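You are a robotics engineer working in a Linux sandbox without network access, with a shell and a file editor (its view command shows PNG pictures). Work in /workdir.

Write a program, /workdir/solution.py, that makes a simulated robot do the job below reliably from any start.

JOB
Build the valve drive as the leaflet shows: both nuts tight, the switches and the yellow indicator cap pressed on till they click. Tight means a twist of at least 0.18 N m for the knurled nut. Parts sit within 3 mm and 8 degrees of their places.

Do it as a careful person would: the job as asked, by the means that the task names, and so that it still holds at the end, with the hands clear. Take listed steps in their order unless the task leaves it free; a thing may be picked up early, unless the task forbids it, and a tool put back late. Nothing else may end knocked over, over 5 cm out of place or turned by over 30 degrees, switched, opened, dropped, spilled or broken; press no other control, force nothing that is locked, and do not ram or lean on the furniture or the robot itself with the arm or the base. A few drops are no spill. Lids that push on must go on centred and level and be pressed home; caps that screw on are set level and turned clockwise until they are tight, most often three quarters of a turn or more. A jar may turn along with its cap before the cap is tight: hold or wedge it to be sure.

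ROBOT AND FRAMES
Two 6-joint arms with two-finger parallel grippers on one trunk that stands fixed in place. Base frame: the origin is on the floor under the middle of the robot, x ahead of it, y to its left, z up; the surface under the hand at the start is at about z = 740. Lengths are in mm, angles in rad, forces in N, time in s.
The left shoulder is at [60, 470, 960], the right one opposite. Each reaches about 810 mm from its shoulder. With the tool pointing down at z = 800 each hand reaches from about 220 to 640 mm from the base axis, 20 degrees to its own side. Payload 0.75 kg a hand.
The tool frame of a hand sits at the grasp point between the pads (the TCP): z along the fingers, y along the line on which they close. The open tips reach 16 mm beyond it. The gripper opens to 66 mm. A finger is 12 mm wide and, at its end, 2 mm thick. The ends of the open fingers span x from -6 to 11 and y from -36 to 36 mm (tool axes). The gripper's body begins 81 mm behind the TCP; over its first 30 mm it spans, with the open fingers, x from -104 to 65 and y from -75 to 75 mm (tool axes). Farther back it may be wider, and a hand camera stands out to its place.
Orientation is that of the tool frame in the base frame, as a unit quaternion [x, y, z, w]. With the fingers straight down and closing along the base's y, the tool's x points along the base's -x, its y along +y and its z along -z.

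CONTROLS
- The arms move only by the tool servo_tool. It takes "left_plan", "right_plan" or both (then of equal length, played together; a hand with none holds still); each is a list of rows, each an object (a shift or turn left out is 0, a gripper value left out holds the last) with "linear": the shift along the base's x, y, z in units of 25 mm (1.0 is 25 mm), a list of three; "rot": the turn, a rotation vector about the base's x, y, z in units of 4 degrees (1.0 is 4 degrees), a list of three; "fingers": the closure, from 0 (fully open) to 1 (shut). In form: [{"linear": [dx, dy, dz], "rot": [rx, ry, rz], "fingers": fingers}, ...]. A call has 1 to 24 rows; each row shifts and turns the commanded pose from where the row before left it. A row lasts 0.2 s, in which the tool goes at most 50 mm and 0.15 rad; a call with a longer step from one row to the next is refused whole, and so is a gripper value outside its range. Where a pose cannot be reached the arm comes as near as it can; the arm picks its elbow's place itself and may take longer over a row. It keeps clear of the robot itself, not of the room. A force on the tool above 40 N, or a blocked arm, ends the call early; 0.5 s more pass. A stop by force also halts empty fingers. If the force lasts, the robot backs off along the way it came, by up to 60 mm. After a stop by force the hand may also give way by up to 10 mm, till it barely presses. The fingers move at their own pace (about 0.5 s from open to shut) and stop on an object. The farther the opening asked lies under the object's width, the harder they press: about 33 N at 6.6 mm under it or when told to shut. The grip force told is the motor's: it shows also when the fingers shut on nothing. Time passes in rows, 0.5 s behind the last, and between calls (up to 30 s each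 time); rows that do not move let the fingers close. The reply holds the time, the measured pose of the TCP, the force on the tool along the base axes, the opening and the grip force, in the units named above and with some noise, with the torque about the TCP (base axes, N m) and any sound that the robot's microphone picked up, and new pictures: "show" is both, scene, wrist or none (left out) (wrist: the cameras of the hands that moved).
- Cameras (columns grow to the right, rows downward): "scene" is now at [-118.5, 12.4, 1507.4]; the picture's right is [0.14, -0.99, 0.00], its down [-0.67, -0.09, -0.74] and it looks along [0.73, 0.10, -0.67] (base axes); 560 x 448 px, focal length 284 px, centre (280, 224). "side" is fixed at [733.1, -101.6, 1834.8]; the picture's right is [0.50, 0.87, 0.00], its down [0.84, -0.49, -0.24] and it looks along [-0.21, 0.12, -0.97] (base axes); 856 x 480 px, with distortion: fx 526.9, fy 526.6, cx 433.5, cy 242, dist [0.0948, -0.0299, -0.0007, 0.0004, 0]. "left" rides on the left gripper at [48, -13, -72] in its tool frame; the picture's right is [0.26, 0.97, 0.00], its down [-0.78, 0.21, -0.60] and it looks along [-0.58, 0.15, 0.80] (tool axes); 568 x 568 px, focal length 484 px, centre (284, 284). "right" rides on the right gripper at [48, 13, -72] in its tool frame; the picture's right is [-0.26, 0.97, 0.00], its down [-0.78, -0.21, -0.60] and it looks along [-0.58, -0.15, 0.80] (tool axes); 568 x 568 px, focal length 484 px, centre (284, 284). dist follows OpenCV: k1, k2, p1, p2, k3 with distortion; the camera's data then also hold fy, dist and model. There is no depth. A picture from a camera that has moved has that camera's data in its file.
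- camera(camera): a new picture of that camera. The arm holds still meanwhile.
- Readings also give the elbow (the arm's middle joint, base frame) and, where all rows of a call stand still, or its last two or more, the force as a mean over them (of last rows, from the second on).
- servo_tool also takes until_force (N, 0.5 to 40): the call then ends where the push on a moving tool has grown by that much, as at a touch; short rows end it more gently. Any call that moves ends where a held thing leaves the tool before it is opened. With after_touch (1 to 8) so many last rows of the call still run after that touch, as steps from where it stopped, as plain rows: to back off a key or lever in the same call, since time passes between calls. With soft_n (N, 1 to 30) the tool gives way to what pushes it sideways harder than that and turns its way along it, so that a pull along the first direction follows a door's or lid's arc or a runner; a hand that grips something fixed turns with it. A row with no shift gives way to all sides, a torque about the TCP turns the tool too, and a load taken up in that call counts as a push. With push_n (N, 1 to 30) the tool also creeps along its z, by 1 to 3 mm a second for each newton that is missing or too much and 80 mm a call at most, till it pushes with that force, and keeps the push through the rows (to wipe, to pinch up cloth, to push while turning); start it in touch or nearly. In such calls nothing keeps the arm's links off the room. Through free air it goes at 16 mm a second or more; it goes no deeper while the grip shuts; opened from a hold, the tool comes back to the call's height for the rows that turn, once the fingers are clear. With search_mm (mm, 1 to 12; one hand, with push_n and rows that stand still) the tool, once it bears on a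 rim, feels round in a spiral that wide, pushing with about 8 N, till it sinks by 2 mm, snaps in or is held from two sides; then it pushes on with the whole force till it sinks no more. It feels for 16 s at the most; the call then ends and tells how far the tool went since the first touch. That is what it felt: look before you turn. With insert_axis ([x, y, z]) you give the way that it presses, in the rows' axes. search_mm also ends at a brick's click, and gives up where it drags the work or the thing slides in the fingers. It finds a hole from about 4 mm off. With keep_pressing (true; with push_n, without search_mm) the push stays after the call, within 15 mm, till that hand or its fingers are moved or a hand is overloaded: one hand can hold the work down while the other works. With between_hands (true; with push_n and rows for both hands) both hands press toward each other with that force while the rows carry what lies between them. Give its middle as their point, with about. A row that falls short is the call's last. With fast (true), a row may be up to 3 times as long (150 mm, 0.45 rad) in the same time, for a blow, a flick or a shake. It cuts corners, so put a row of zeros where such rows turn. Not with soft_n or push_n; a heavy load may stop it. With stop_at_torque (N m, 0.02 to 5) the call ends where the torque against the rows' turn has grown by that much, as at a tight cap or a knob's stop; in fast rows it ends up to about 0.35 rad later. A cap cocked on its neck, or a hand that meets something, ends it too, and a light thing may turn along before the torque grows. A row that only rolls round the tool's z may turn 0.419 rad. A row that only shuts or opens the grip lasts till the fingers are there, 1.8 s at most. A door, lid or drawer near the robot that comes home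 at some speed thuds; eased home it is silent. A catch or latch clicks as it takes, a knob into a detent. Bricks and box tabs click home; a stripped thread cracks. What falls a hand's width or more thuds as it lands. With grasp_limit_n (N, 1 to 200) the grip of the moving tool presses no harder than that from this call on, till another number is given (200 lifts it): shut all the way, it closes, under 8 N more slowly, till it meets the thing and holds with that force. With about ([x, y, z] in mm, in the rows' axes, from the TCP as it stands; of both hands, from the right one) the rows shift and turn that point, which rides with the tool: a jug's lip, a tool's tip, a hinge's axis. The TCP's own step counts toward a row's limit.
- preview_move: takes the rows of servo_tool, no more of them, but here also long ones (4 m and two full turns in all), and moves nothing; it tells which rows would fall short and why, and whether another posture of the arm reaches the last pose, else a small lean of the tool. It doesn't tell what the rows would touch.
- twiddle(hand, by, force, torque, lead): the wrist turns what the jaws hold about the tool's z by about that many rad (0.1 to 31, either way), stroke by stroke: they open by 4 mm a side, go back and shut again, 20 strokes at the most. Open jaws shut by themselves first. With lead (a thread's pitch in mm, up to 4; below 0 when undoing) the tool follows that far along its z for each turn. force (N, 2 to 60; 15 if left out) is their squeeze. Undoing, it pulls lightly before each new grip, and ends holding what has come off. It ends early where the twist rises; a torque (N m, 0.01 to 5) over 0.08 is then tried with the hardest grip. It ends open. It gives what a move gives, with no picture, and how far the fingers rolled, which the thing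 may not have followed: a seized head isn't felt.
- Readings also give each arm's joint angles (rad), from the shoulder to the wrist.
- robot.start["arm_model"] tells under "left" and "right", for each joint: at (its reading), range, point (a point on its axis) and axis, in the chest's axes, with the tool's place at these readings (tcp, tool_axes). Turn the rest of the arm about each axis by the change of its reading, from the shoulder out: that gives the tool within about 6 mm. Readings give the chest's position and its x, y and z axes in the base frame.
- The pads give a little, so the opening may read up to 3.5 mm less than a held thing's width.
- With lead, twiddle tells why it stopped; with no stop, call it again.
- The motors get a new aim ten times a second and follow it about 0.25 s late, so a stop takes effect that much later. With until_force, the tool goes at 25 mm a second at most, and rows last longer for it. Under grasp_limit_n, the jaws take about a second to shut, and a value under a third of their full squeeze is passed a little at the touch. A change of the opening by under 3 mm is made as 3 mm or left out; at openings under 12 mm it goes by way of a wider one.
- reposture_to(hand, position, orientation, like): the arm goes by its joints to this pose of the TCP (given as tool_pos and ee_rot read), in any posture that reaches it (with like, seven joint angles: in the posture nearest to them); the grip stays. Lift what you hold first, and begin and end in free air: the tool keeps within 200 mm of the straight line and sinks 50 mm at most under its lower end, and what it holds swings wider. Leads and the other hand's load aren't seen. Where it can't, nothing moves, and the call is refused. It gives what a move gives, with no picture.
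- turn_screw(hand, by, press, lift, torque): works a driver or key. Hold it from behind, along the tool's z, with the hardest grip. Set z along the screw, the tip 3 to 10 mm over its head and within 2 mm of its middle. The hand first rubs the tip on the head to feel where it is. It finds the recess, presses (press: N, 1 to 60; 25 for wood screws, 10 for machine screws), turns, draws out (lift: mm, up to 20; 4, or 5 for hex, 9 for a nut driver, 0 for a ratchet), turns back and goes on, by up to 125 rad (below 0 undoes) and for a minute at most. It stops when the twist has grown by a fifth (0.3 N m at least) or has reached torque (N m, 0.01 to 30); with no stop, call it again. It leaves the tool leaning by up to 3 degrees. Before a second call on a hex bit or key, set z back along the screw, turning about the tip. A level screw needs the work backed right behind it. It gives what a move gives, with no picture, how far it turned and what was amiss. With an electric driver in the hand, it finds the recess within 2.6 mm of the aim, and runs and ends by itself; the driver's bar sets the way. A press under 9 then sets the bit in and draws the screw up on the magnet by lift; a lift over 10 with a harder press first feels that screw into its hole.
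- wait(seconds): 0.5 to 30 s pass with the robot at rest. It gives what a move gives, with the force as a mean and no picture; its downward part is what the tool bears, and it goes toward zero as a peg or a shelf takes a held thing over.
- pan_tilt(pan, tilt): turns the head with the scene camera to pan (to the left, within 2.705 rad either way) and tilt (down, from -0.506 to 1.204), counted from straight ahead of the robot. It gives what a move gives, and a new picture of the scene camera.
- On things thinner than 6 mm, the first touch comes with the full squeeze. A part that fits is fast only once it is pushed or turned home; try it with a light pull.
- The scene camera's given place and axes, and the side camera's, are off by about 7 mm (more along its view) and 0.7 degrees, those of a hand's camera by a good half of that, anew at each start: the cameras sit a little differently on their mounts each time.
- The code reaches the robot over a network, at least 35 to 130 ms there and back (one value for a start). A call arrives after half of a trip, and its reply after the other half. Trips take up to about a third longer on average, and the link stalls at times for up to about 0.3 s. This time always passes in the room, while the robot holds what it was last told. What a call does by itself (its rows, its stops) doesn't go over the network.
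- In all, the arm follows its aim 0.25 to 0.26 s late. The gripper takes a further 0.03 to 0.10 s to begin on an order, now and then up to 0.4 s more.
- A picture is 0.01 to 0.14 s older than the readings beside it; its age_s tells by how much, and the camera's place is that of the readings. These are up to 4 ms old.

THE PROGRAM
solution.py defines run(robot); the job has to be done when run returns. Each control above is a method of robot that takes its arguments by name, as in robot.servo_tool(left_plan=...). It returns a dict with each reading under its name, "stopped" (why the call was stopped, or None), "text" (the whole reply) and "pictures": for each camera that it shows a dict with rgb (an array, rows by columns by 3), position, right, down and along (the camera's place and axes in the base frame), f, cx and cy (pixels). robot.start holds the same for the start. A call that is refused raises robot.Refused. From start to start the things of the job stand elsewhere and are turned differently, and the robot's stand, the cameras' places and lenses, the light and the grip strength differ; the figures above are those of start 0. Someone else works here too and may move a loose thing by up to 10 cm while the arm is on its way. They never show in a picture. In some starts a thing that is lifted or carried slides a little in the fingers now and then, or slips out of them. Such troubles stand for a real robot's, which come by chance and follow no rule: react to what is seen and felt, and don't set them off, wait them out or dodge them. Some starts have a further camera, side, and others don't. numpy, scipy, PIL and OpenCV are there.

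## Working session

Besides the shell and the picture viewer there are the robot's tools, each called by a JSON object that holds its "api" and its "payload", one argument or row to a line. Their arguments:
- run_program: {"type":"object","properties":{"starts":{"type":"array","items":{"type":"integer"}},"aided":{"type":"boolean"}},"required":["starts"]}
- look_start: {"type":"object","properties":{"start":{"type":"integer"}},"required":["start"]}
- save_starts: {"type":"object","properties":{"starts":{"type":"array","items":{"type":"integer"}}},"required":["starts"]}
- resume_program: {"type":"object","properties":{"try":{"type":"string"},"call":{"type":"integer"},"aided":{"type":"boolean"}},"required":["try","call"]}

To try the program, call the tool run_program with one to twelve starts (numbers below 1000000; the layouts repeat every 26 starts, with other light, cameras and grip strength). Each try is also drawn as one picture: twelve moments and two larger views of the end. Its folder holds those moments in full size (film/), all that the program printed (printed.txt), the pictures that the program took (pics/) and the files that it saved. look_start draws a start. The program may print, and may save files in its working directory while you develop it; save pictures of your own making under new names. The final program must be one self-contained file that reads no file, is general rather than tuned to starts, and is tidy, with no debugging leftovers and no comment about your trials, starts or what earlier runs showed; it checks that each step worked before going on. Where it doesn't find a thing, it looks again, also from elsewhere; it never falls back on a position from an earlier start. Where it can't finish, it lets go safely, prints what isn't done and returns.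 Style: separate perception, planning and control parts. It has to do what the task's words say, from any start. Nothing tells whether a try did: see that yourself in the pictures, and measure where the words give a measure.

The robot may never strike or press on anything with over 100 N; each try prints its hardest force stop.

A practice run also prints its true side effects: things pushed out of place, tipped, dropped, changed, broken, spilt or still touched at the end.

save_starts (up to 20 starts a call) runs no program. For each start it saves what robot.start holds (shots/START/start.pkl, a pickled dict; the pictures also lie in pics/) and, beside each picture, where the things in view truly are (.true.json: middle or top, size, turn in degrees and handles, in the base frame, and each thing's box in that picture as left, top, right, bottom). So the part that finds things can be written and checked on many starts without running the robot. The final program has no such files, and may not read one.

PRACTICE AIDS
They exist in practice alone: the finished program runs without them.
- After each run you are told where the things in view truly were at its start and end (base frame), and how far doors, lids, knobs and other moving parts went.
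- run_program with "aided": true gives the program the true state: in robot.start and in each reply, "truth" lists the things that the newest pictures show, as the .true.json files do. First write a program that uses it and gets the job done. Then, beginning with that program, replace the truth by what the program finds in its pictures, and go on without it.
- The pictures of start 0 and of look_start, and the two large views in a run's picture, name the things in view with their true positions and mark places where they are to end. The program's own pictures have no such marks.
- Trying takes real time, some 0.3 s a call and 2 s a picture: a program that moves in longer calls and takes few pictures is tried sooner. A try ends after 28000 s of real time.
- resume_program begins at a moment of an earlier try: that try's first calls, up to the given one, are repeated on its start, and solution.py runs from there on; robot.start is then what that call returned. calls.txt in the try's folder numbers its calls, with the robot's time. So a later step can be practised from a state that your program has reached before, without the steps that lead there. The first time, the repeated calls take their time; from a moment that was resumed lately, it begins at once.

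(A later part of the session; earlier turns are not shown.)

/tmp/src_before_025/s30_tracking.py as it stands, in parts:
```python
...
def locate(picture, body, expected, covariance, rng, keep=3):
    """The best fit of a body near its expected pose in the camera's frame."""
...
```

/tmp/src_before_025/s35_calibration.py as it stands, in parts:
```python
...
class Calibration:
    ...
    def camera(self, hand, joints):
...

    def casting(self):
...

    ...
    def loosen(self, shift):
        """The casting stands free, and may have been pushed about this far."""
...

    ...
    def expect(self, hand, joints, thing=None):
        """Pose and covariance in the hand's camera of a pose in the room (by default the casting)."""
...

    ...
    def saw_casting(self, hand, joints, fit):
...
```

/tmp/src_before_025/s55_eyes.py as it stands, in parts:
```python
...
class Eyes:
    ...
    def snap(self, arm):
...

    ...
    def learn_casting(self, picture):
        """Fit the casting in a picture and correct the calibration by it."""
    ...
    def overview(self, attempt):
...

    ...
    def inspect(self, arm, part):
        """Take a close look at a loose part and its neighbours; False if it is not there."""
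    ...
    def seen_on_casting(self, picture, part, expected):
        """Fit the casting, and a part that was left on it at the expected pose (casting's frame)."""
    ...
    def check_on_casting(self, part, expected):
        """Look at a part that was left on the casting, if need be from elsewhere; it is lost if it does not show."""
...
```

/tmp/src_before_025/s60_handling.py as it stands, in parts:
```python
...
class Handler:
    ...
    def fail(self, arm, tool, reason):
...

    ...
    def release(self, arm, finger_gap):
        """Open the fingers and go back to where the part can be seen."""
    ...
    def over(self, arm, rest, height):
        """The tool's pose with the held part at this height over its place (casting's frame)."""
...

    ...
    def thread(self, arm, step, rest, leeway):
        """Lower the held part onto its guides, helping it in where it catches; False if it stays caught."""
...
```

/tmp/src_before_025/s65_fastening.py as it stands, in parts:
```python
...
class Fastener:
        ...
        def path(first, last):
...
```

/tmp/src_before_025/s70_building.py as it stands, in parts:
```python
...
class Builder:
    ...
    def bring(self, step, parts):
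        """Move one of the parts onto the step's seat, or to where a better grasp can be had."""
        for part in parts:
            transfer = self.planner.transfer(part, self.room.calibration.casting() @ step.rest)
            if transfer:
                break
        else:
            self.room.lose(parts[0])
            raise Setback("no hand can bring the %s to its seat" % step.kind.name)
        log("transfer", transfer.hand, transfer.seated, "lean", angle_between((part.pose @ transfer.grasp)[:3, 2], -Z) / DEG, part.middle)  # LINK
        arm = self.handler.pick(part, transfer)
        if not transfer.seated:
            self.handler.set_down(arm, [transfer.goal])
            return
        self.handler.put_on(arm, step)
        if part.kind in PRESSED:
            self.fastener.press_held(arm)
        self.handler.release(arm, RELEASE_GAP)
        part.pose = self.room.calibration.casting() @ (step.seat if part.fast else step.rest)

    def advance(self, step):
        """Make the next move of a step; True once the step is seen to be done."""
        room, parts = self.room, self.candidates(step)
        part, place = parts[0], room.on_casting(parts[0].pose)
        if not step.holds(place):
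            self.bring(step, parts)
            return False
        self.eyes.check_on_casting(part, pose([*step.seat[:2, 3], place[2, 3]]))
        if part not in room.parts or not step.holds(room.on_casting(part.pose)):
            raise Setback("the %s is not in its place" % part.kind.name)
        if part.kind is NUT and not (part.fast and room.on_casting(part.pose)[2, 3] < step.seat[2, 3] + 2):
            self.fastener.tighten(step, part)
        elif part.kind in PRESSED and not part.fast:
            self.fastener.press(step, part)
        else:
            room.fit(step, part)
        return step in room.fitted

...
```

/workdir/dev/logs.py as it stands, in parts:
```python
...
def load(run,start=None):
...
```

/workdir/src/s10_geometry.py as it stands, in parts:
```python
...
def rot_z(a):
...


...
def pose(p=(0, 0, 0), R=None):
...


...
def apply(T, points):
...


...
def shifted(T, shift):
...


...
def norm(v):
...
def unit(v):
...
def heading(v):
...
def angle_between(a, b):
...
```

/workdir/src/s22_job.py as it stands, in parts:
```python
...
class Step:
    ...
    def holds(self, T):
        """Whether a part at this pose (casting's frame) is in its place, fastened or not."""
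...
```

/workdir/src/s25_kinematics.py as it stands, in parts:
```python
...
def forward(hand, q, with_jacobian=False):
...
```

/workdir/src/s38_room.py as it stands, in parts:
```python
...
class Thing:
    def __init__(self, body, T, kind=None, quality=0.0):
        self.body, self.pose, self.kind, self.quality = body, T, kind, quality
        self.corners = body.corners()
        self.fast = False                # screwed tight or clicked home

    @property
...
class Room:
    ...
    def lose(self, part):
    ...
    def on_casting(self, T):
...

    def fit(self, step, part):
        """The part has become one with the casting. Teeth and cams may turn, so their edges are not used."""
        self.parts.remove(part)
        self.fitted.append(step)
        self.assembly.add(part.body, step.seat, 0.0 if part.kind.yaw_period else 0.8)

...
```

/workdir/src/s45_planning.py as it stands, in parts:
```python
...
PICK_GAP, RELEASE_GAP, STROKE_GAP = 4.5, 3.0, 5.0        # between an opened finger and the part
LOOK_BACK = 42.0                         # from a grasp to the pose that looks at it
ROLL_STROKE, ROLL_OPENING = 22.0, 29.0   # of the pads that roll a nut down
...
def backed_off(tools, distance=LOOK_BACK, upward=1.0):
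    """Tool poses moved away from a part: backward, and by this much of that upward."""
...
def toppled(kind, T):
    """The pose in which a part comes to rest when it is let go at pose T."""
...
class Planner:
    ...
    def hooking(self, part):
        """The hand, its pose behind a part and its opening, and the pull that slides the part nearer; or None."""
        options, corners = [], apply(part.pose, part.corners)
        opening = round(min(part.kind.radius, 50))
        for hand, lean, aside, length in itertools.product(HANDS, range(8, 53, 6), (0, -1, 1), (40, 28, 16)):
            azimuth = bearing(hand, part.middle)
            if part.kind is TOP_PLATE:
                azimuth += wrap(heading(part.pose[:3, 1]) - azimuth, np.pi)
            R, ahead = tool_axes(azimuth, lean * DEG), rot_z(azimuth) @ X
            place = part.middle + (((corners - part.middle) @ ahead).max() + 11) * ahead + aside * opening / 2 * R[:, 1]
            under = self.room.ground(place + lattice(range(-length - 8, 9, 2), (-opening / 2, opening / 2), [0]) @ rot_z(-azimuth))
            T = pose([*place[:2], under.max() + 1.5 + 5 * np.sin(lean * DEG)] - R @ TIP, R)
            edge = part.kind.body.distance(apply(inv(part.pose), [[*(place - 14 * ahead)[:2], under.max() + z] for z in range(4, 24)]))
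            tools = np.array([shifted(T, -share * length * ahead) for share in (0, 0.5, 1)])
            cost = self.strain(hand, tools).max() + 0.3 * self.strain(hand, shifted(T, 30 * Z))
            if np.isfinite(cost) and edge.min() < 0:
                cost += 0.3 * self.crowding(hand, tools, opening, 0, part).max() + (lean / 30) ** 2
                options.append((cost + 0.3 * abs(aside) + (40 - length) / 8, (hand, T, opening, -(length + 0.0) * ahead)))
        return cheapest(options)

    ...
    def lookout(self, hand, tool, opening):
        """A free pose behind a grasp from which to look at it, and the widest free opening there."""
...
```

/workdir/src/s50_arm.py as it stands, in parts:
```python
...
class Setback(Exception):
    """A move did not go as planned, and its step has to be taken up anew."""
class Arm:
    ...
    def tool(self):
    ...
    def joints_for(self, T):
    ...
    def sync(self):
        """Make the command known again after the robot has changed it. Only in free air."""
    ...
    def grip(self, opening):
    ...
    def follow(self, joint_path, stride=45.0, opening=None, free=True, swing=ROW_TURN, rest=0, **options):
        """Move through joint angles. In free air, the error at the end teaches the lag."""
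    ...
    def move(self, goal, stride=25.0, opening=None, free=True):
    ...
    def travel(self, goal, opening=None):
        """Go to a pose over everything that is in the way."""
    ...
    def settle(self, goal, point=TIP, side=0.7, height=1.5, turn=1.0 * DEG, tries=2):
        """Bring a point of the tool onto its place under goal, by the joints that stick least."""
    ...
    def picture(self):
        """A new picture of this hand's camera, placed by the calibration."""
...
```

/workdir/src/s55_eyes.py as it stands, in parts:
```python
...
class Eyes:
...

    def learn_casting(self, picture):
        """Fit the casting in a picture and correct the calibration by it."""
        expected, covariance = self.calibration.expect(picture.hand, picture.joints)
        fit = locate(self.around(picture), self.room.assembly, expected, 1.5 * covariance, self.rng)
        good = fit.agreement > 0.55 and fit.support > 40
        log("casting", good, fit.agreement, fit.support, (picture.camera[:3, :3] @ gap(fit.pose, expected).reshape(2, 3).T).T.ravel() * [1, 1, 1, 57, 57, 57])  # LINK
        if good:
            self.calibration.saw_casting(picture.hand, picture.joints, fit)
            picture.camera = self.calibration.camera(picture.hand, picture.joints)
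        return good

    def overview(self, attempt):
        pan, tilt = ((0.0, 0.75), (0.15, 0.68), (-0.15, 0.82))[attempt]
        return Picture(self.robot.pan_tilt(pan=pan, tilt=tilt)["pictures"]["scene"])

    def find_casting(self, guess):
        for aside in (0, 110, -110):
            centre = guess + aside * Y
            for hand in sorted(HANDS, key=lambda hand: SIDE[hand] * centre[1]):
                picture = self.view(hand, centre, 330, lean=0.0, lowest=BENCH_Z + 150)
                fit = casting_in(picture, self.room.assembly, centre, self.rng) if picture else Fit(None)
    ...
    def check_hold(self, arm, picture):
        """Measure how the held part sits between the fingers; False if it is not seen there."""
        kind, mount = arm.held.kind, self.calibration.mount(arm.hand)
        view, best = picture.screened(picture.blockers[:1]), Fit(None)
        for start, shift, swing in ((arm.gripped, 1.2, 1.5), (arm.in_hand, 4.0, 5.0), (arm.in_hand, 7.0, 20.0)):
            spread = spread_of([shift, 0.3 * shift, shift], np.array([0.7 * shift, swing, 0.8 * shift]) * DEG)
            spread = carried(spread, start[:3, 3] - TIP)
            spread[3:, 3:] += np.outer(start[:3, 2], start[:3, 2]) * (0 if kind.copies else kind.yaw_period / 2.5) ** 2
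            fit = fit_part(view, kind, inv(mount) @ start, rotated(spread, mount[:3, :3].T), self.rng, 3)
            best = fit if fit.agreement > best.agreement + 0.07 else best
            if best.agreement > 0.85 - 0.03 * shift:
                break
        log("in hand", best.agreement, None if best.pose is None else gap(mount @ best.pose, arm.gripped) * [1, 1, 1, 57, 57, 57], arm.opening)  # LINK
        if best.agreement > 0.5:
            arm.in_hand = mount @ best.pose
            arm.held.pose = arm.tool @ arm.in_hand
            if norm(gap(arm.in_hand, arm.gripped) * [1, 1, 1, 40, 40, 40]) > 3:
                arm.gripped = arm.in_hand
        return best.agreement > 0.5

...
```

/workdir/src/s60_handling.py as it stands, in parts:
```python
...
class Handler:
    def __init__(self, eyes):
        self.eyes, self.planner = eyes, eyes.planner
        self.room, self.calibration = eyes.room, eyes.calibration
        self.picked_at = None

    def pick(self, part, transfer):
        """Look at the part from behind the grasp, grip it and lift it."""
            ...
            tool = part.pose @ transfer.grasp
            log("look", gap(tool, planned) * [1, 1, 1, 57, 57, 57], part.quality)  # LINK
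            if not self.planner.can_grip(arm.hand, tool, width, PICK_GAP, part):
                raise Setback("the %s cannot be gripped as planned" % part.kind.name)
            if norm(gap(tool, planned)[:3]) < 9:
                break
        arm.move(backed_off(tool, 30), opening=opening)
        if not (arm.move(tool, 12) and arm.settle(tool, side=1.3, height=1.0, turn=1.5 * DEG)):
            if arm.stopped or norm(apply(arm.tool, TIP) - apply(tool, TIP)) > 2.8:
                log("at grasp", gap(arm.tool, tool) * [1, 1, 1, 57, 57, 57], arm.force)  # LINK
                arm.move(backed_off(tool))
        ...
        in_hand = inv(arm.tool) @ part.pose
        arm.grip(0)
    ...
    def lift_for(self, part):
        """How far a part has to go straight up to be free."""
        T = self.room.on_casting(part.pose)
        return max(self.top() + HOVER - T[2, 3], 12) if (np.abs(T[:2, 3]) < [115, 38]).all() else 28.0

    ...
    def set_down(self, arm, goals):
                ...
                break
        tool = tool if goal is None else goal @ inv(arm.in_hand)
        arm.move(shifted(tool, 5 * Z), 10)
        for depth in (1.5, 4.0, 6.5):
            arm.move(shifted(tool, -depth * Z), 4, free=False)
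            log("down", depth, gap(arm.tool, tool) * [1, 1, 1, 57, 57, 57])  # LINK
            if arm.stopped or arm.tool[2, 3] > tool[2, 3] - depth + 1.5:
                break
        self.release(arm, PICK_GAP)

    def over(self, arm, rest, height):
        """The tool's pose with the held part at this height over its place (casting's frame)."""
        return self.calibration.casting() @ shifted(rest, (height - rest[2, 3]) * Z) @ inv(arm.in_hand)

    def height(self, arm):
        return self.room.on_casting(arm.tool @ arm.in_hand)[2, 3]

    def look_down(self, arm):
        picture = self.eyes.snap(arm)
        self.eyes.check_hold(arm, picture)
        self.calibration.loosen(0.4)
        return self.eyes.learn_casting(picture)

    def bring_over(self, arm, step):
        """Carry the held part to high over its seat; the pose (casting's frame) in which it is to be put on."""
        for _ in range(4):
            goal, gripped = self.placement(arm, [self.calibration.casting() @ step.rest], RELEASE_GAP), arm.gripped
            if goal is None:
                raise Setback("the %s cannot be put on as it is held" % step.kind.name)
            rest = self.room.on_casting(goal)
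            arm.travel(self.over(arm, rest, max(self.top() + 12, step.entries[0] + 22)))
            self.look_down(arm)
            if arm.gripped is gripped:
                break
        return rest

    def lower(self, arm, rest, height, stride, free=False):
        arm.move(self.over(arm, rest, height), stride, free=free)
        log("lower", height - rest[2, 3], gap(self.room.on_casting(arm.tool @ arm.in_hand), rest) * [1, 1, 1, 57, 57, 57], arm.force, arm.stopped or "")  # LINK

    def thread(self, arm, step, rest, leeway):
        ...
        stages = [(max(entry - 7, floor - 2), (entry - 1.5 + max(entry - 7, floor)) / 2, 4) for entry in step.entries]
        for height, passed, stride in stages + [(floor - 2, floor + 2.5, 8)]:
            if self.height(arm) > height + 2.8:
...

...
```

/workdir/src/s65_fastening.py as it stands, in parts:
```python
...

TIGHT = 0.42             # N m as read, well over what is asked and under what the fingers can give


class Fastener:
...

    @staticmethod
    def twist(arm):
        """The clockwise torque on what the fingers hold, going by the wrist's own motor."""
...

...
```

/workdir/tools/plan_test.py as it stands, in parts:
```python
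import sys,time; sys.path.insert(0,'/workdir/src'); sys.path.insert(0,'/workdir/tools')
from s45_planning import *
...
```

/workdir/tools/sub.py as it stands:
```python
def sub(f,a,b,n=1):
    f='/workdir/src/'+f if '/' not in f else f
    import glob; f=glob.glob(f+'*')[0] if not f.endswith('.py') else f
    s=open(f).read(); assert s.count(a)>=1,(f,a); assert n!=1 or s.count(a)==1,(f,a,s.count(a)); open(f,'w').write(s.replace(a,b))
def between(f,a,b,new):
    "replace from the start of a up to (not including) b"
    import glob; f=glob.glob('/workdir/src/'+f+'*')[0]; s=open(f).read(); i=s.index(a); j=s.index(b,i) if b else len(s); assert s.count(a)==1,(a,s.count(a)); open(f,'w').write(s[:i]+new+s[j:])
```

```bash
cd /workdir; for s in 14 22; do echo "--- $s"; grep -E "stroke|turned|SETBACK" runs/023_start$s/notes.txt | cut -c1-170 | head -42; done; python3 - <<'E'
import sys; sys.path.insert(0,'/workdir/dev')
from logs import *
D=load(23,10)
print([c['r']['text'][:900] for c in D['calls'] if c['n']==384])
E
```

```text
--- 14
160 200s SETBACK the fingers did not get round the sleeve
262 345s stroke left 297.00 0.00
272 368s turned 297.00 7.20 0.01 [ 3.3 -3.5 -4.8] [ 0.1 -0.  -0.5  0.2 -0.2  0.3] 
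280 386s turned 297.00 6.09 0.02 [ 11.4 -12.2  -1.3] [-0.8  0.1  0.   0.  -0.3  0.3] 
286 403s turned 297.00 4.67 0.02 [ 12.5 -12.5   0.1] [-1.  -0.  -0.3  0.1 -0.2  0.3] 
289 410s stroke left 297.00 0.00
296 425s turned 297.00 4.15 0.08 [ 11.4 -10.7  -3.8] [-0.7  0.2 -0.7  0.3 -0.1  0.3] 
302 441s turned 297.00 2.89 0.01 [ 10.9 -12.2   0.4] [-0.1  0.1  0.5  0.2 -0.2  0.2] 
308 457s turned 297.00 1.83 -0.00 [ 10.2 -10.   -0.1] [-0.1 -0.   0.5  0.1 -0.1  0.3] 
311 464s stroke left 297.00 0.00
318 478s turned 297.00 1.11 0.03 [ 13.4 -13.1  -3.4] [-0.8  0.3 -1.   0.2 -0.2  0.3] 
327 495s turned 160.19 0.22 -0.46 [-0.4  0.5  0. ] [-0.  -0.1  0.  -0.1  0.2 -0. ] stopped in row 21 (left hand): the torque grew by the amount asked; th
337 506s turned 29.91 0.00 -0.19 [ 2.1 -1.5  1.6] [-0.1  1.2 -0.1  0.3  0.5 -0. ] stopped in row 4 (left hand): the torque grew by the amount asked; the
347 518s turned 31.62 0.00 -0.16 [ 1.5 -1.   3.1] [ 0.2  2.5 -0.2  0.3  0.3 -0. ] stopped in row 4 (left hand): the torque grew by the amount asked; the
358 530s turned 31.94 0.00 -0.04 [ 4.8 -4.9  2.3] [-0.8 -1.8  0.3 -0.3  0.5  0. ] stopped in row 4 (left hand): the torque grew by the amount asked; the
367 540s turned 33.50 0.00 -0.04 [ 4.7 -4.1  3.2] [-0.5 -0.4  0.1 -0.1  0.4  0. ] stopped in row 5 (left hand): the torque grew by the amount asked; the
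375 549s turned 34.33 0.00 -0.03 [-3.5  3.5  0.1] [-0.4 -0.7 -0.  -0.   0.4  0. ] stopped in row 5 (left hand): the torque grew by the amount asked; the
386 561s turned 34.90 0.00 0.07 [ 7.8 -7.3  4.5] [-0.5 -1.  -0.2  0.1  0.1 -0. ] stopped in row 4 (left hand): the torque grew by the amount asked; the
397 574s turned 34.80 0.00 -0.09 [ 1.9 -1.7  1.9] [-0.5 -0.5  0.9 -0.1  0.1  0. ] stopped in row 4 (left hand): the torque grew by the amount asked; the
409 589s SETBACK the nut is not where it was
448 639s stroke left 63.00 44.00
456 650s turned 63.00 7.20 -0.08 [ 2.3 -1.1  2.8] [ 0.6 -0.5  3.1  0.2 -0.6 -0.3] 
461 657s SETBACK the fingers did not close on the nut
464 660s SETBACK the nut is not in its place
476 672s SETBACK the left hand was stopped on its way
479 676s SETBACK the left hand was stopped on its way
482 680s SETBACK the left hand was stopped on its way
485 683s SETBACK the left hand was stopped on its way
488 687s SETBACK the left hand was stopped on its way
489 689s SETBACK the nut slipped out of the fingers
572 794s SETBACK the nut was not found
642 884s SETBACK the nut was not found
712 974s SETBACK the nut was not found
780 1062s SETBACK the nut was not found
850 1152s SETBACK the nut was not found
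--- 22
271 368s stroke right 297.00 0.00
278 385s turned 297.00 7.16 0.06 [ 7.   7.5 -3.8] [ 0.1 -0.2  0.3  0.2 -0.1  0.4] 
285 403s turned 297.00 6.37 0.07 [9.6 9.3 0.2] [-0.4 -1.3  0.7 -0.1  0.2  0.3] 
292 421s turned 297.00 5.54 0.04 [ 6.8  6.1 -0.1] [-0.4 -2.   0.  -0.3  0.5  0.3] 
295 429s stroke right 297.00 0.00
303 444s turned 297.00 4.50 0.01 [ 7.4  6.7 -1.3] [ 0.  -0.7  0.3  0.   0.1 -0. ] 
311 464s turned 297.00 3.42 0.05 [ 4.   4.5 -4.9] [-0.2 -0.6  1.1  0.3  0.3  0.3] 
319 482s turned 297.00 2.54 0.05 [ 5.3  5.  -0.2] [-0.2 -0.1  0.1  0.4  0.2 -0.1] 
322 490s stroke right 297.00 0.00
329 505s turned 297.00 1.30 0.04 [ 8.6  8.  -0.2] [ 0.1 -1.  -0.   0.1  0.4 -0. ] 
335 517s turned 127.01 0.32 -0.27 [-0.5  0.   1.6] [ 0.2 -0.4 -0.4 -0.1  0.4  0. ] stopped in row 18 (right hand): the torque grew by the amount asked; t
343 527s turned 25.21 0.00 -0.18 [1.5 2.4 2. ] [ 1.1 -0.9 -0.2 -0.3 -0.   0. ] stopped in row 3 (right hand): the torque grew by the amount asked; th
353 538s turned 26.62 0.00 -0.13 [4.8 6.  3.4] [ 2.5 -1.1 -0.3 -0.5 -0.1  0. ] stopped in row 4 (right hand): the torque grew by the amount asked; th
362 549s turned 28.59 0.00 -0.18 [1.3 1.5 3.6] [-2.4 -0.2  0.5 -0.4  0.3 -0. ] stopped in row 4 (right hand): the torque grew by the amount asked; th
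371 560s turned 29.27 0.00 -0.03 [3.1 3.6 2.2] [ 1.7 -0.8 -0.1 -0.3 -0.   0. ] stopped in row 4 (right hand): the torque grew by the amount asked; th
381 572s turned 29.39 0.00 -0.07 [7.6 7.3 4.6] [ 1.8 -0.9 -0.9 -0.4 -0.   0. ] stopped in row 4 (right hand): the torque grew by the amount asked; th
391 584s turned 29.51 0.00 -0.15 [3.7 5.5 1.9] [ 0.2 -0.6 -0.1 -0.4  0.1 -0. ] stopped in row 4 (right hand): the torque grew by the amount asked; th
401 596s turned 30.77 0.00 -0.08 [5.7 6.1 2.2] [ 2.7 -1.1  0.3 -0.4 -0.1  0. ] stopped in row 4 (right hand): the torque grew by the amount asked; th
411 608s turned 31.24 0.00 -0.02 [6.  6.1 2.7] [ 1.9 -1.2 -0.1 -0.5 -0.1  0. ] stopped in row 4 (right hand): the torque grew by the amount asked; th
421 620s turned 31.70 0.00 -0.14 [3.2 4.3 4.9] [-2.1 -0.1 -0.1 -0.5  0.4 -0. ] stopped in row 4 (right hand): the torque grew by the amount asked; th
430 631s turned 32.40 0.00 -0.12 [5.4 6.  3.1] [-0.2 -0.6 -0.2 -0.4  0.   0. ] stopped in row 5 (right hand): the torque grew by the amount asked; th
440 643s turned 32.51 0.00 -0.15 [5.2 3.2 2.8] [ 2.  -1.1  0.1 -0.3  0.   0. ] stopped in row 4 (right hand): the torque grew by the amount asked; th
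444 649s stroke right 297.00 0.00
474 686s stroke right 51.00 48.00
481 695s turned 51.00 7.20 -0.13 [ -9.3 -12.5   1. ] [ 1.8 -1.3 -1.2  0.4  0.2 -0.3] 
486 705s turned 51.00 7.02 -0.21 [ -9.3 -12.2   1.1] [ 2.2 -1.3 -1.2  0.6  0.2 -0.2] 
490 713s turned 51.00 6.85 -0.17 [-11.5 -14.3   3.3] [ 2.  -1.2 -0.4  0.8  0.4 -0.3] 
493 718s SETBACK the nut is not seen on its post
495 720s stroke right 51.00 48.00
501 729s turned 51.00 7.20 -0.22 [-0.2 -2.5 -0.8] [ 2.5 -1.4 -0.   0.8 -0.  -0.3] 
505 736s turned 51.00 7.02 -0.31 [-13.8 -16.1   3.3] [ 1.6 -0.9 -0.9  0.6  0.6 -0.8] 
510 746s turned 51.00 6.85 -0.26 [-12.8 -14.8   3.6] [ 0.3 -1.  -1.1  0.6  0.5 -0.5] 
513 751s SETBACK the nut is not seen on its post
515 753s stroke right 51.00 48.00
522 763s turned 51.00 7.20 -0.31 [-10.7 -13.    1.9] [-0.  -1.3 -1.1  0.8  0.4 -0.6] 
526 771s turned 51.00 7.02 -0.30 [-11.2 -15.    3.1] [-0.7 -1.  -0.1  0.7  0.2 -0.4] 
530 780s turned 51.00 6.85 -0.17 [-15.3 -17.6   4. ] [ 0.3 -1.   0.4  0.4  0.5 -0.3] 
533 784s SETBACK the nut is not seen on its post
535 786s stroke right 51.00 48.00
543 796s turned 51.00 7.20 -0.19 [-15.3 -16.4   6. ] [ 2.  -0.8  1.5  0.2 -0.  -0.4] 
548 806s turned 51.00 7.02 -0.23 [-5.5 -7.6  3.2] [ 1.  -0.9 -1.   0.4  0.2 -0.5] 
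554 816s turned 51.00 6.85 -0.25 [-11.4 -14.    1.2] [ 0.1 -1.1 -2.6  0.7  0.6 -0.3] 
["time_s: 619.4\nleft_tool_pos: [506.9, 134.7, 839.5]\nleft_ee_rot: [0.024, 0.999, 0.008, -0.023]\nleft_force: [-1.1, 1.8, 0.3]\nleft_wrist_torque: [-0.05, -0.02, -0.29]\nleft_gripper_width: 23.1\nleft_gripper_force: 33.4\nleft_joint angles: [0.639, 0.911, 0.0, 0.853, 0.016, 1.424, 0.588]\nleft_elbow: [280.0, 307.1, 1097.1]\nright_tool_pos: [292.5, -477.7, 1011.1]\nright_ee_rot: [-0.02, 1.0, 0.011, -0.006]\nright_force: [0.4, 0.2, -0.2]\nright_wrist_torque: [0.02, -0.03, 0.02]\nright_gripper_width: 65.8\nright_gripper_force: 0.2\nright_joint angles: [-0.051, -0.394, 0.0, 2.129, 0.021, 1.421, -0.096]\nright_elbow: [0.1, -467.0, 1259.8]\nleft joints allow a turn about the tool's z of: [3.665, -2.443]\nchest position: [0.2, 0.1, 959.9]\nchest axes: [[1.0, 0.0, 0.0], [0.0, 1.0, 0.0], [0.0, 0.0, 1.0]]\nhead pan, tilt: [-0.002, 0.749]\nstopped in row 14 (left hand): the torque grew by the amount asked; the commanded"]
```

```bash
cd /workdir; sed -n '/== white gear/,/== yellow gear/p' runs/023_start10/notes.txt | grep -vE "casting|in hand" | cut -c1-150 | head -40
```

```text
69 100s == white gear
69 100s transfer left True lean 7.99 [438.3 236.6 752.6]
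71 104s look [-1.5 -4.9  0.1  0.  -0.4  0. ] 0.95
74 110s closed 9.90 11 [ 1.  -0.4  0.6 -0.1 -0.1 -0. ]
79 116s lower 43.00 [-0.4  1.2 44.3  0.1  0.3  0.1] [ 15.  -12.6  -1.1] 
81 118s aim 0 [ 0.5  0.5 42.8 -0.  -0.1  0. ]
82 120s lower 30.00 [ 0.5  1.1 32.7  0.3 -0.2  0.1] [ 1.1 -1.6  9.3] 
83 122s lower -2.00 [ 5.5  6.3 28.7  2.  -1.4  0.3] [-7.8  7.  26. ] 
84 123s helped [ 5.8  6.3 28.5  2.  -1.2  0.3] [-1.6 -0.3 11.7]
85 125s lower 48.00 [-1.9  0.3 47.5 -0.1  0.  -0. ] [ 2.6 -1.5 -4.7] 
86 127s lower 43.00 [ 0.2  0.7 44.2  0.1 -0.  -0.1] [ 2.3 -2.5  3.3] 
88 128s aim 1 [ 0.2  0.7 43.7  0.1 -0.  -0.2]
89 129s lower 30.00 [ 1.7  2.7 36.8  0.7 -0.3  0.2] [-3.   1.8  8. ] 
90 130s helped [ 2.1  3.2 36.3  0.8 -0.3  0.2] [-0.4 -0.6 10.1]
91 132s lower 48.00 [-0.5 -0.7 47.3 -0.1  0.1  0.1] [ 1.3 -0.5 -3.8] 
92 133s lower 43.00 [-0.8 -0.5 41.2  0.1 -0.   0.1] [ 14.5 -12.4  -1.7] 
93 133s aim 2 [-1.1 -1.5 41.2 -0.  -0.1  0.2]
94 136s lower 30.00 [ 1.4  2.2 38.1  0.8 -0.3 -0.1] [-6.1  6.2  7.6] 
95 137s helped [ 1.6  2.3 38.   0.9 -0.1 -0.2] [-3.6  3.4  9. ]
96 139s lower 48.00 [-0.3 -0.6 47.1 -0.1  0.2 -0. ] [ 0.7 -1.6 -4.5] 
97 140s lower 43.00 [ 0.6  0.5 43.1  0.1 -0.2  0.3] [-12.   10.    0.5] 
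98 140s aim 3 [ 1.3  1.  43.1 -0.  -0.2  0.4]
99 142s lower 30.00 [ 1.8  2.4 36.2  0.6 -0.5 -0.2] [ 2.9 -2.6  7.9] 
100 144s helped [ 2.   2.7 36.   0.7 -0.4 -0.3] [-5.4  3.2  9.8]
101 145s lower 48.00 [ 0.  -0.8 48.3  0.1  0.1  0.1] [ 4.5 -3.4 -4.4] 
102 147s lower 43.00 [-0.3  0.2 43.1  0.1 -0.  -0. ] [ 2.2 -2.1  3. ] 
103 147s aim 4 [-1.3  1.1 43.  -0.  -0.1  0. ]
104 149s lower 30.00 [ 2.3  3.1 36.5  0.9 -0.4 -0.3] [ 4.3 -4.3  7.9] 
105 150s helped [ 2.6  3.3 36.2  1.  -0.4 -0.3] [ 0.7 -1.9 10.5]
106 151s lower 48.00 [ 0.3 -0.8 47.3 -0.1  0.2  0. ] [ 0.6 -1.1 -4.5] 
107 152s lower 43.00 [-0.9  1.2 43.3  0.1  0.1  0. ] [ 15.  -14.2  -1.8] 
109 154s aim 5 [ 0.2 -1.3 43.   0.1  0.1 -0. ]
110 156s lower 30.00 [ 2.9  2.6 37.4  0.9 -0.5 -0.1] [ 4.4 -5.3  8.4] 
111 157s helped [ 3.   2.7 37.3  0.9 -0.5 -0.1] [ 0.8 -1.3  9.3]
112 159s lower 48.00 [-0.6 -0.4 47.5 -0.2  0.4  0.1] [ 0.3 -0.5 -4.5] 
113 160s lower 43.00 [-0.3  1.8 45.1  0.4 -0.   0.1] [-1.7 -0.1  1.6] 
116 163s aim 6 [ 1.6  1.4 43.  -0.5  0.1 -0.1]
117 164s lower 30.00 [ 2.1  2.7 35.3  0.8 -0.4  0.2] [ 12.9 -10.3   7.4] 
118 165s helped [ 2.2  2.8 35.2  0.9 -0.3  0.2] [ 1.3 -1.5 10.3]
119 167s lower 48.00 [-0.7 -1.9 47.  -0.2  0.2  0.1] [ 0.1  0.1 -5.1] 
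```

```bash
cd /workdir; sed -n '/== white gear/,/== yellow gear/p' runs/023_start10/notes.txt | cut -c1-130 | awk 'NR>4 && NR<16 || NR>58' | head -50; python3 - <<'E'
import glob,re,collections
# attempts per kind
res=collections.defaultdict(list)
for f in sorted(glob.glob('/workdir/runs/023_*/notes.txt')):
    kind=None
    for l in open(f):
        w=l.split()
        if len(w)<3: continue
        if w[2]=='==': kind=' '.join(w[3:]); res[kind].append(0)
        if w[2]=='aim': res[kind][-1]+=1
for k,v in res.items(): print(k,v)
E
```

```text
76 111s in hand 0.87 [ 0.4  0.1  0.2 -0.3 -0.5  0. ] 9.90
78 115s in hand 0.65 [ 0.2  0.2  0.9  0.1 -0.1 -0. ] 9.80
78 115s casting True 0.84 309.67 [-0.2  0.  -0.1 -0.  -0.  -0. ]
79 116s lower 43.00 [-0.4  1.2 44.3  0.1  0.3  0.1] [ 15.  -12.6  -1.1] 
80 116s in hand 0.42 [ 0.3  0.2  0.6  0.1 -0.  -0. ] 9.80
80 116s casting True 0.82 228.54 [-0.  -0.1  0.1  0.  -0.1  0. ]
81 118s aim 0 [ 0.5  0.5 42.8 -0.  -0.1  0. ]
82 120s lower 30.00 [ 0.5  1.1 32.7  0.3 -0.2  0.1] [ 1.1 -1.6  9.3] 
83 122s lower -2.00 [ 5.5  6.3 28.7  2.  -1.4  0.3] [-7.8  7.  26. ] 
84 123s helped [ 5.8  6.3 28.5  2.  -1.2  0.3] [-1.6 -0.3 11.7]
85 125s lower 48.00 [-1.9  0.3 47.5 -0.1  0.  -0. ] [ 2.6 -1.5 -4.7] 
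121 168s in hand 0.28 [ 7.3  0.2 -2.5  0.4 38.2  0.1] 9.90
121 168s casting True 0.80 208.97 [ 0.1 -0.2 -0.2 -0.  -0.   0. ]
121 168s aim 7 [-2.2  0.5 43.1 -0.  -0.   0.1]
122 171s lower 30.00 [ 2.5  3.3 36.8  1.1 -0.6  0.2] [ 7.  -6.2  9.7] 
123 172s helped [ 2.6  3.5 36.7  1.1 -0.6  0.2] [-4.8  3.3  9.9]
124 174s lower 48.00 [-1.  -0.3 46.9 -0.2  0.3  0.1] [ 0.5  0.4 -5.1] 
125 175s lower 61.00 [-0.4 -1.2 59.5 -0.2  0.3  0.1] [ 2.5 -2.1 -4.5] 
125 175s SETBACK the white gear does not go onto its seat
128 182s in hand 0.48 [ 7.1  0.3 -2.   0.4 37.7  0.1] 9.90
130 184s down 1.50 [-0.3 -0.2  4.4  0.1  0.2 -0.2]
133 189s transfer left True lean 8.02 [414.3 109.7 751.9]
135 191s look [-3.3 -6.1 -4.6 -0.3 -0.2  0. ] 0.96
139 197s closed 9.90 11 [ 0.5  0.4  0.4  0.1 -0.  -0.2]
141 198s in hand 0.80 [-0.4  0.1  0.3 -0.1 -0.4  0. ] 9.90
143 204s in hand 0.63 [-0.5  0.   0.5  0.3 -0.5 -0. ] 9.90
143 204s casting True 0.78 161.48 [ 0.2  0.2  0.2  0.  -0.  -0. ]
144 206s lower 43.00 [-0.8  0.6 44.9  0.3  0.4  0.1] [ 2.4 -1.4  2.6] 
145 206s in hand 0.44 [-0.5  0.1  0.4  0.  -0.6 -0. ] 9.90
145 206s casting True 0.72 117.76 [ 0.3 -0.1 -0.1 -0.  -0.   0. ]
146 207s aim 0 [ 0.5 -0.1 42.2  0.2  0.3  0. ]
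147 208s lower 30.00 [ 0.2 -0.3 30.   0.1 -0.   0. ] [-2.8  1.9  2.9] 
148 210s lower -2.00 [ 0.5  0.4 -0.4  0.  -0.1  0.1] [ 1.7 -0.1  8.9] 
152 216s casting True 0.85 337.84 [-0.2  0.1  0.2 -0.   0.  -0. ]
152 216s seen 0.82 [ 0.1  0.2  0.2 -0.  -0.3  0. ]
152 216s == yellow gear
motor [1, 1, 1, 1, 1, 1, 1, 1]
white gear [9, 1, 1, 1, 1, 1, 1, 1]
yellow gear [2, 1, 1, 1, 1, 1, 1, 1]
red gear [1, 1, 1, 1, 1, 1, 1, 1]
output wheel [1, 1, 1, 1, 1, 1, 1, 1]
sleeve [1, 1, 1, 1, 1, 4, 1, 1, 1, 2, 1, 1, 1, 2, 1, 1]
top plate [1, 1, 0, 1, 1, 1, 0, 0]
nut [1, 1, 1, 1, 1, 1, 1, 1, 1, 1]
switch [1, 1, 0, 1, 1]
green cam [1, 1]
orange cam [1, 0]
indicator cap [1]
```

```bash
cd /workdir; cat > /tmp/e.py <<'E'
import sys; sys.path.insert(0,'/workdir/tools')
from sub import *
sub('s65','''TIGHT = 0.42             # N m as read, well over what is asked and under what the fingers can give
''','''TIGHT = 0.22             # N m beyond the wrist's friction, where the job asks for 0.18
SEATED = 0.7             # a nut that is seen this little over its seat may be down on it
''')
between('s65','''    @staticmethod
    def twist(arm)''',None,'''    def nut_place(self, step, height, angle=0.0):
        """The pose of a nut that stood this high over its seat, after a clockwise turn."""
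        sunk = max(height - THREAD_PITCH * angle / (2 * np.pi), 0)
        return self.calibration.casting() @ step.seat @ pose(sunk * Z, rot_z(-angle))

    def gauge(self, arm, step, nut, height):
        """How high a nut stands over its seat: as seen, or else as expected once it has taken the thread."""
        if self.eyes.seen_on_casting(self.eyes.snap(arm), nut, shifted(step.seat, height * Z)):
            place = self.room.on_casting(nut.pose)
            if step.holds(place):
                height = float(np.clip(place[2, 3], step.seat[2, 3], step.rest[2, 3]) - step.seat[2, 3])
                nut.threaded |= place[2, 3] < step.rest[2, 3] - 2
            elif not nut.threaded:
                raise Setback("the nut is not on its post")
        nut.pose = self.nut_place(step, height)
        return height

    def tighten(self, step, nut):
        """Screw a nut down till it is tight. Where the wrist has little room, it is rolled most of the way."""
        height = max(self.room.on_casting(nut.pose)[2, 3] - step.seat[2, 3], 0)
        stroke = self.planner.stroke(nut, self.nut_place(step, 0))
        if stroke is None:
            raise Setback("the nut cannot be turned")
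        rolling = self.planner.rolling(nut, self.nut_place(step, 0)) if stroke[2] < 120 * DEG else None
        log("stroke", stroke[0], stroke[2] / DEG, angle_between(stroke[1][:3, 2], -Z) / DEG, rolling and angle_between(rolling[1][:3, 2], -Z) / DEG)  # LINK
        if rolling and height > SEATED:
            height = self.roll_down(step, nut, height, *rolling)
        self.screw(step, nut, height, *stroke)

    def surround(self, arm, tool, opening):
        """From the lookout, take the opened fingers round a nut."""
        arm.move(backed_off(tool, 25), opening=opening)
        if not arm.move(tool, 12):
            self.planner.shunned.append((arm.hand, tool))
            raise Setback("the fingers did not get round the nut")

    def roll_down(self, step, nut, height, hand, first, way):
        """Spin a nut down with open fingers: one pad draws it along on the way out, the other on the way back."""
        arm, force, before = self.eyes.use(hand), 2.5, np.inf
        cycle = [(share, -1) for share in (0, 0, 0.25, 0.5, 0.75, 1)] + [(share, 1) for share in (1, 1, 0.75, 0.5, 0.25, 0)]
        for _ in range(10):
            arm.travel(*self.planner.lookout(hand, self.nut_place(step, height) @ first, ROLL_OPENING + 10))
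            height = self.gauge(arm, step, nut, height)
            log("roll", height, force)  # LINK
            if max(before, height) < SEATED:
                break
            if before - height < 0.6 and height > SEATED:
                force = min(force + 1.2, 6.0)
            before = height
            self.surround(arm, self.nut_place(step, height) @ first, ROLL_OPENING + 10)
            arm.settle(self.nut_place(step, height) @ first, side=1.3)
            arm.grip(ROLL_OPENING)
            for _ in range(4):
                place = self.nut_place(step, height)
                across = place[:3, :3] @ np.cross(Z, unit(way))
                slack = [(ROLL_OPENING - 25.2) / 2 + 0.07 * share * norm(way) for share, _ in cycle]
                tools = [shifted(place @ shifted(first, share * way), side * aside * across)
                         for (share, side), aside in zip(cycle, slack)]
                done = arm.rub(2 * tools, 2 * [side * force * across for _, side in cycle])
                height = max(height - 0.5 * THREAD_PITCH * norm(way) / 22, 0)
                if not done:
                    log("rub", arm.stopped)  # LINK
                    break
            arm.move(self.nut_place(step, height) @ first, 8, ROLL_OPENING + 10, free=False)
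            arm.move(backed_off(arm.tool), 14)
            self.calibration.loosen(0.5)
        return height

    def screw(self, step, nut, height, hand, grasp, span):
        """Turn a nut clockwise stroke by stroke, till it is down and has twice in a row stopped the wrist."""
        def tool_at(angle):
            return self.nut_place(step, height, angle) @ grasp

        def path(first, last):
            return [arm.joints_for(tool_at(a)) for a in np.linspace(first, last, int(abs(last - first) / 0.07) + 2)[1:]]
        arm, opening = self.eyes.use(hand), NUT_WIDTH + 2 * STROKE_GAP
        upright = angle_between(grasp[:3, 2], -Z) < 14 * DEG
        stops, total, around = 0, 0.0, False
        while stops < 2:
            if total > 9 * 2 * np.pi:
                raise Setback("the nut does not come tight")
            if not around:
                arm.travel(*self.planner.lookout(hand, tool_at(0), opening))
            height = self.gauge(arm, step, nut, height)
            if not around:
                self.surround(arm, tool_at(0), opening)
            arm.settle(tool_at(0), side=1.3, height=1.5, turn=2 * DEG)
            arm.grip(0)
            if abs(arm.opening - NUT_WIDTH) > 3.5:
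                arm.grip(opening)
                raise Setback("the fingers did not close on the nut")
            angle = span
            if not arm.follow(path(0, span), 25, free=False, stop_at_torque=TIGHT):
                short = heading(arm.tool[:3, 1]) - heading(tool_at(span)[:3, 1])
                angle = span - np.clip((short + 0.2) % (2 * np.pi) - 0.2, 0, span)
            resisted = "torque" in (arm.stopped or "")
            log("turned", angle / DEG, height, arm.torque @ arm.tool[:3, 2] / arm.tool[2, 2], arm.force, gap(arm.tool, tool_at(angle)) * [1, 1, 1, 57, 57, 57], (arm.stopped or "")[:70])  # LINK
            if resisted:
                # The hand swings back at a stop, so it ends with a plain turn forward.
                last = min(angle + 15 * DEG, span + 4 * DEG)
                arm.follow(path(angle, last), 25, free=False, rest=1)
                log("snug", arm.torque @ arm.tool[:3, 2] / arm.tool[2, 2], arm.opening)  # LINK
                angle = last
            arm.grip(opening)
            self.calibration.loosen(0.5)
            sunk = max(height - THREAD_PITCH * angle / (2 * np.pi), 0)
            stops = (stops + 1) * (resisted and sunk < 2 * SEATED)
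            total, around = total + max(angle, 0.5), upright and stops < 2
            if around:
                arm.sync()
                arm.follow(path(angle, 0), swing=0.35 if span > np.pi else ROW_TURN)
            else:
                arm.move(backed_off(arm.tool), 14)
            height = sunk
        nut.pose, nut.fast, nut.threaded = self.nut_place(step, 0), True, True
''')
sub('s38','''        self.fast = False                # screwed tight or clicked home
''','''        self.threaded = False            # of a nut: it has begun to go down its post
        self.fast = False                # screwed tight or clicked home
''')
E
python3 /tmp/e.py; python3 - <<'E'
import sys; sys.path.insert(0,'/workdir/dev')
from logs import *
D=load(23,10)
print([c['r']['stopped'] for c in D['calls'] if c['n'] in (384,515)])
E
```

```text
['stopped in row 14 (left hand): the torque grew by the amount asked; the commanded pose is now the measured one', 'stopped in row 6 (right hand): the held thing left the tool; the commanded pose is now the measured one']
```

```bash
cd /workdir; cat > /tmp/e.py <<'E'
import sys; sys.path.insert(0,'/workdir/tools')
from sub import *
sub('s65','TIGHT = 0.22 ','TIGHT = 0.2  ')
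sub('s65','''        stops, total, around = 0, 0.0, False
        while stops < 2:
            if total > 9 * 2 * np.pi:
                raise Setback("the nut does not come tight")
''','''        stops, total, overturned, around = 0, 0.0, 0.0, False
        while not nut.fast:
            if stops > 5 or total > 9 * 2 * np.pi:
                self.planner.shunned.append((hand, tool_at(0)))
                raise Setback("the nut does not come down tight")
''')
between('s65','''            sunk = max(height - THREAD_PITCH * angle / (2 * np.pi), 0)
            stops =''',None,'''            stops, total = (stops + 1) * resisted, total + max(angle, 0.5)
            overturned += angle * (height < SEATED)
            height = max(height - THREAD_PITCH * angle / (2 * np.pi), 0)
            # Fingers too weak to stop the wrist slip on the seated nut, and then it is as tight as they can make it.
            nut.fast = (stops > 1 and height < SEATED * stops) or overturned > 3.3 * np.pi
            around = upright and not nut.fast
            if around:
                arm.sync()
                arm.follow(path(angle, 0), swing=0.35 if span > np.pi else ROW_TURN)
            else:
                arm.move(backed_off(arm.tool), 14)
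        nut.pose, nut.threaded = self.nut_place(step, 0), True
''')
# s60
sub('s60','''            if arm.stopped or norm(apply(arm.tool, TIP) - apply(tool, TIP)) > 2.8:
''','''            off = apply(arm.tool, TIP) - apply(tool, TIP)
            if arm.stopped or off[2] > 2.3 or norm(off[:2]) > 2.8 + part.kind.radius / 50:
''')
between('s60','''        tool = tool if goal is None else goal @ inv(arm.in_hand)
        arm.move(shifted(tool, 5 * Z), 10)''','''    def over(self''','''        tool = tool if goal is None else goal @ inv(arm.in_hand)
        arm.move(shifted(tool, 5 * Z), 10)
        for depth in (1.5, 4.0, 6.5):
            arm.move(shifted(tool, -depth * Z), 4, free=False)
            log("down", depth, gap(arm.tool, tool) * [1, 1, 1, 57, 57, 57])  # LINK
            if arm.stopped or arm.tool[2, 3] > tool[2, 3] - depth + 1.5:
                break
        self.balks = self.balks + 1 if arm.tool[2, 3] > tool[2, 3] + 7 else 0
        if 0 < self.balks < 3:
            self.fail(arm, tool, "the %s did not come down to the bench" % part.kind.name)
        self.release(arm, PICK_GAP)
        part.pose = toppled(part.kind, part.pose if goal is None else goal)
        self.eyes.inspect(arm, part)

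    def drag(self, part):
        """Slide a part that no hand can take a little nearer, with the fingertips behind it."""
        for looked in (False, True):
            plan = self.planner.hooking(part)
            if plan is None:
                self.room.lose(part)
                raise Setback("no hand can bring the %s to its seat" % part.kind.name)
            hand, tool, opening, pull = plan
            arm = self.eyes.use(hand)
            arm.travel(shifted(tool, 30 * Z), opening if looked else FULL_OPENING)
            if not (looked or self.eyes.inspect(arm, part)):
                raise Setback("the %s is not where it was" % part.kind.name)
        log("drag", hand, angle_between(tool[:3, 2], -Z) / DEG, pull)  # LINK
        if not (arm.move(tool, 10) and arm.settle(tool, side=3.0, height=1.5, turn=3 * DEG)):
            arm.move(shifted(tool, 30 * Z))
            self.fail(arm, tool, "the fingers did not get behind the %s" % part.kind.name)
        arm.move(shifted(tool, pull), 6, free=False)
        slid = (arm.tool[:3, 3] - tool[:3, 3]) @ unit(pull) - HOOK_GAP
        part.pose = shifted(part.pose, max(slid, 0) * unit(pull))
        arm.move(shifted(arm.tool, -4 * unit(pull)), 6, free=False)
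        arm.move(shifted(arm.tool, 30 * Z), 12, FULL_OPENING)
        self.eyes.inspect(arm, part)

''')
sub('s60','''        self.picked_at = None
''','''        self.picked_at = None
        self.balks = 0                   # how often in a row a part has not come down where it was to stand
''')
sub('s60','''        for height, passed, stride in stages + [(floor - 2, floor + 2.5, 8)]:''','''        if step.entries[-1] > floor + 20:
            stages.append((step.entries[-1] - 15, step.entries[-1] - 11, 6))
        for height, passed, stride in stages + [(floor - 2, floor + 2.5, 8)]:''')
sub('s45','''LOOK_BACK = 42.0 ''','''HOOK_GAP = 9.0                           # between a part and the fingers that come down behind it
LOOK_BACK = 42.0 ''')
sub('s45','''.max() + 11) * ahead''','''.max() + HOOK_GAP + 2) * ahead''')
sub('s45','''-(length + 0.0) * ahead''','''-length * ahead''')
# s55
sub('s55','''        if best.agreement > 0.5:
            arm.in_hand = mount @ best.pose''','''        if best.agreement > 0.36:
            arm.in_hand = mount @ best.pose''')
sub('s55','''                arm.gripped = arm.in_hand
        return best.agreement > 0.5''','''                arm.gripped = arm.in_hand
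        return best.agreement > 0.36''')
between('s55','''    def learn_casting(self, picture):''','''    def overview(self''','''    def learn_casting(self, picture):
        """Fit the casting in a picture and correct the calibration by it. It may have been pushed."""
        view, before = self.around(picture), self.calibration.casting()
        for pushed, agreement, support in ((0, 0.55, 30), (8, 0.72, 70)):
            trial = copy.deepcopy(self.calibration)
            trial.loosen(pushed)
            expected, covariance = trial.expect(picture.hand, picture.joints)
            fit = locate(view, self.room.assembly, expected, 1.5 * covariance, self.rng)
            good = fit.agreement > agreement and fit.support > support
            log("casting", pushed, good, fit.agreement, fit.support, (picture.camera[:3, :3] @ gap(fit.pose, expected).reshape(2, 3).T).T.ravel() * [1, 1, 1, 57, 57, 57])  # LINK
            if good:
                self.calibration.loosen(pushed)
                self.calibration.saw_casting(picture.hand, picture.joints, fit)
                picture.camera = self.calibration.camera(picture.hand, picture.joints)
                self.room.carry_along(before)
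            if good or fit.support < 25 * fit.agreement:
                break
        return good

''')
sub('s38','''    def fit(self, step, part):''','''    def is_on_casting(self, part):
        return bool((np.abs(self.on_casting(part.pose)[:2, 3]) < [115, 45]).all())

    def carry_along(self, before):
        """What lies on the casting has moved with it from this pose."""
        for part in filter(self.is_on_casting, self.parts):
            part.pose = self.calibration.casting() @ inv(before) @ part.pose

    def fit(self, step, part):''')
sub('s60','''        T = self.room.on_casting(part.pose)
        return max(self.top() + HOVER - T[2, 3], 12) if (np.abs(T[:2, 3]) < [115, 38]).all() else 28.0''','''        foot = apply(part.pose, part.corners)[:, 2].min() - BENCH_Z
        return max(self.top() + HOVER - foot, 12) if self.room.is_on_casting(part) else 28.0''')
# s70
between('s70','''        for part in parts:
            transfer =''','''        log("transfer"''','''        for part in parts:
            transfer = self.planner.transfer(part, self.room.calibration.casting() @ step.rest)
            if transfer:
                break
        else:
            self.handler.drag(parts[0])
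            return
''')
between('s70','''        if not step.holds(place):''','''            self.fastener.tighten''','''        if not part.threaded:
            if not step.holds(place):
                self.bring(step, parts)
                return False
            self.eyes.check_on_casting(part, pose([*step.seat[:2, 3], place[2, 3]]))
            if part not in room.parts or not step.holds(room.on_casting(part.pose)):
                raise Setback("the %s is not in its place" % part.kind.name)
        if part.kind is NUT and not part.fast:
''')
E
python3 /tmp/e.py; sed -n '/def advance/,/def withdraw/p' src/s70_building.py; python3 tools/mont.py /tmp/m.png 2 0.8 shots/11/pics/000_side.png shots/25/pics/000_side.png shots/5/pics/000_side.png shots/18/pics/000_side.png 2>&1 | tail -1; ls shots/11/pics shots/25/pics shots/5/pics shots/18/pics | grep png
```

```text
    def advance(self, step):
        """Make the next move of a step; True once the step is seen to be done."""
        room, parts = self.room, self.candidates(step)
        part, place = parts[0], room.on_casting(parts[0].pose)
        if not part.threaded:
            if not step.holds(place):
                self.bring(step, parts)
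                return False
            self.eyes.check_on_casting(part, pose([*step.seat[:2, 3], place[2, 3]]))
            if part not in room.parts or not step.holds(room.on_casting(part.pose)):
                raise Setback("the %s is not in its place" % part.kind.name)
        if part.kind is NUT and not part.fast:
            self.fastener.tighten(step, part)
        elif part.kind in PRESSED and not part.fast:
            self.fastener.press(step, part)
        else:
            room.fit(step, part)
        return step in room.fitted

    def carry_out(self, step):
        reason = "the %s does not stay in its place" % step.kind.name
        log("==", step.kind.name)  # LINK
        for _ in range(MOST_MOVES):
            try:
                self.handler.free_hands()
                if self.advance(step):
                    return
            except Setback as setback:
                reason = str(setback)
                log("SETBACK", reason)  # LINK
        raise Setback(reason)

    def withdraw(self):
000_left.png
000_right.png
000_scene.png
000_side.png
000_left.png
000_right.png
000_scene.png
000_side.png
000_left.png
000_right.png
000_scene.png
000_side.png
000_left.png
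000_right.png
000_scene.png
000_side.png
```

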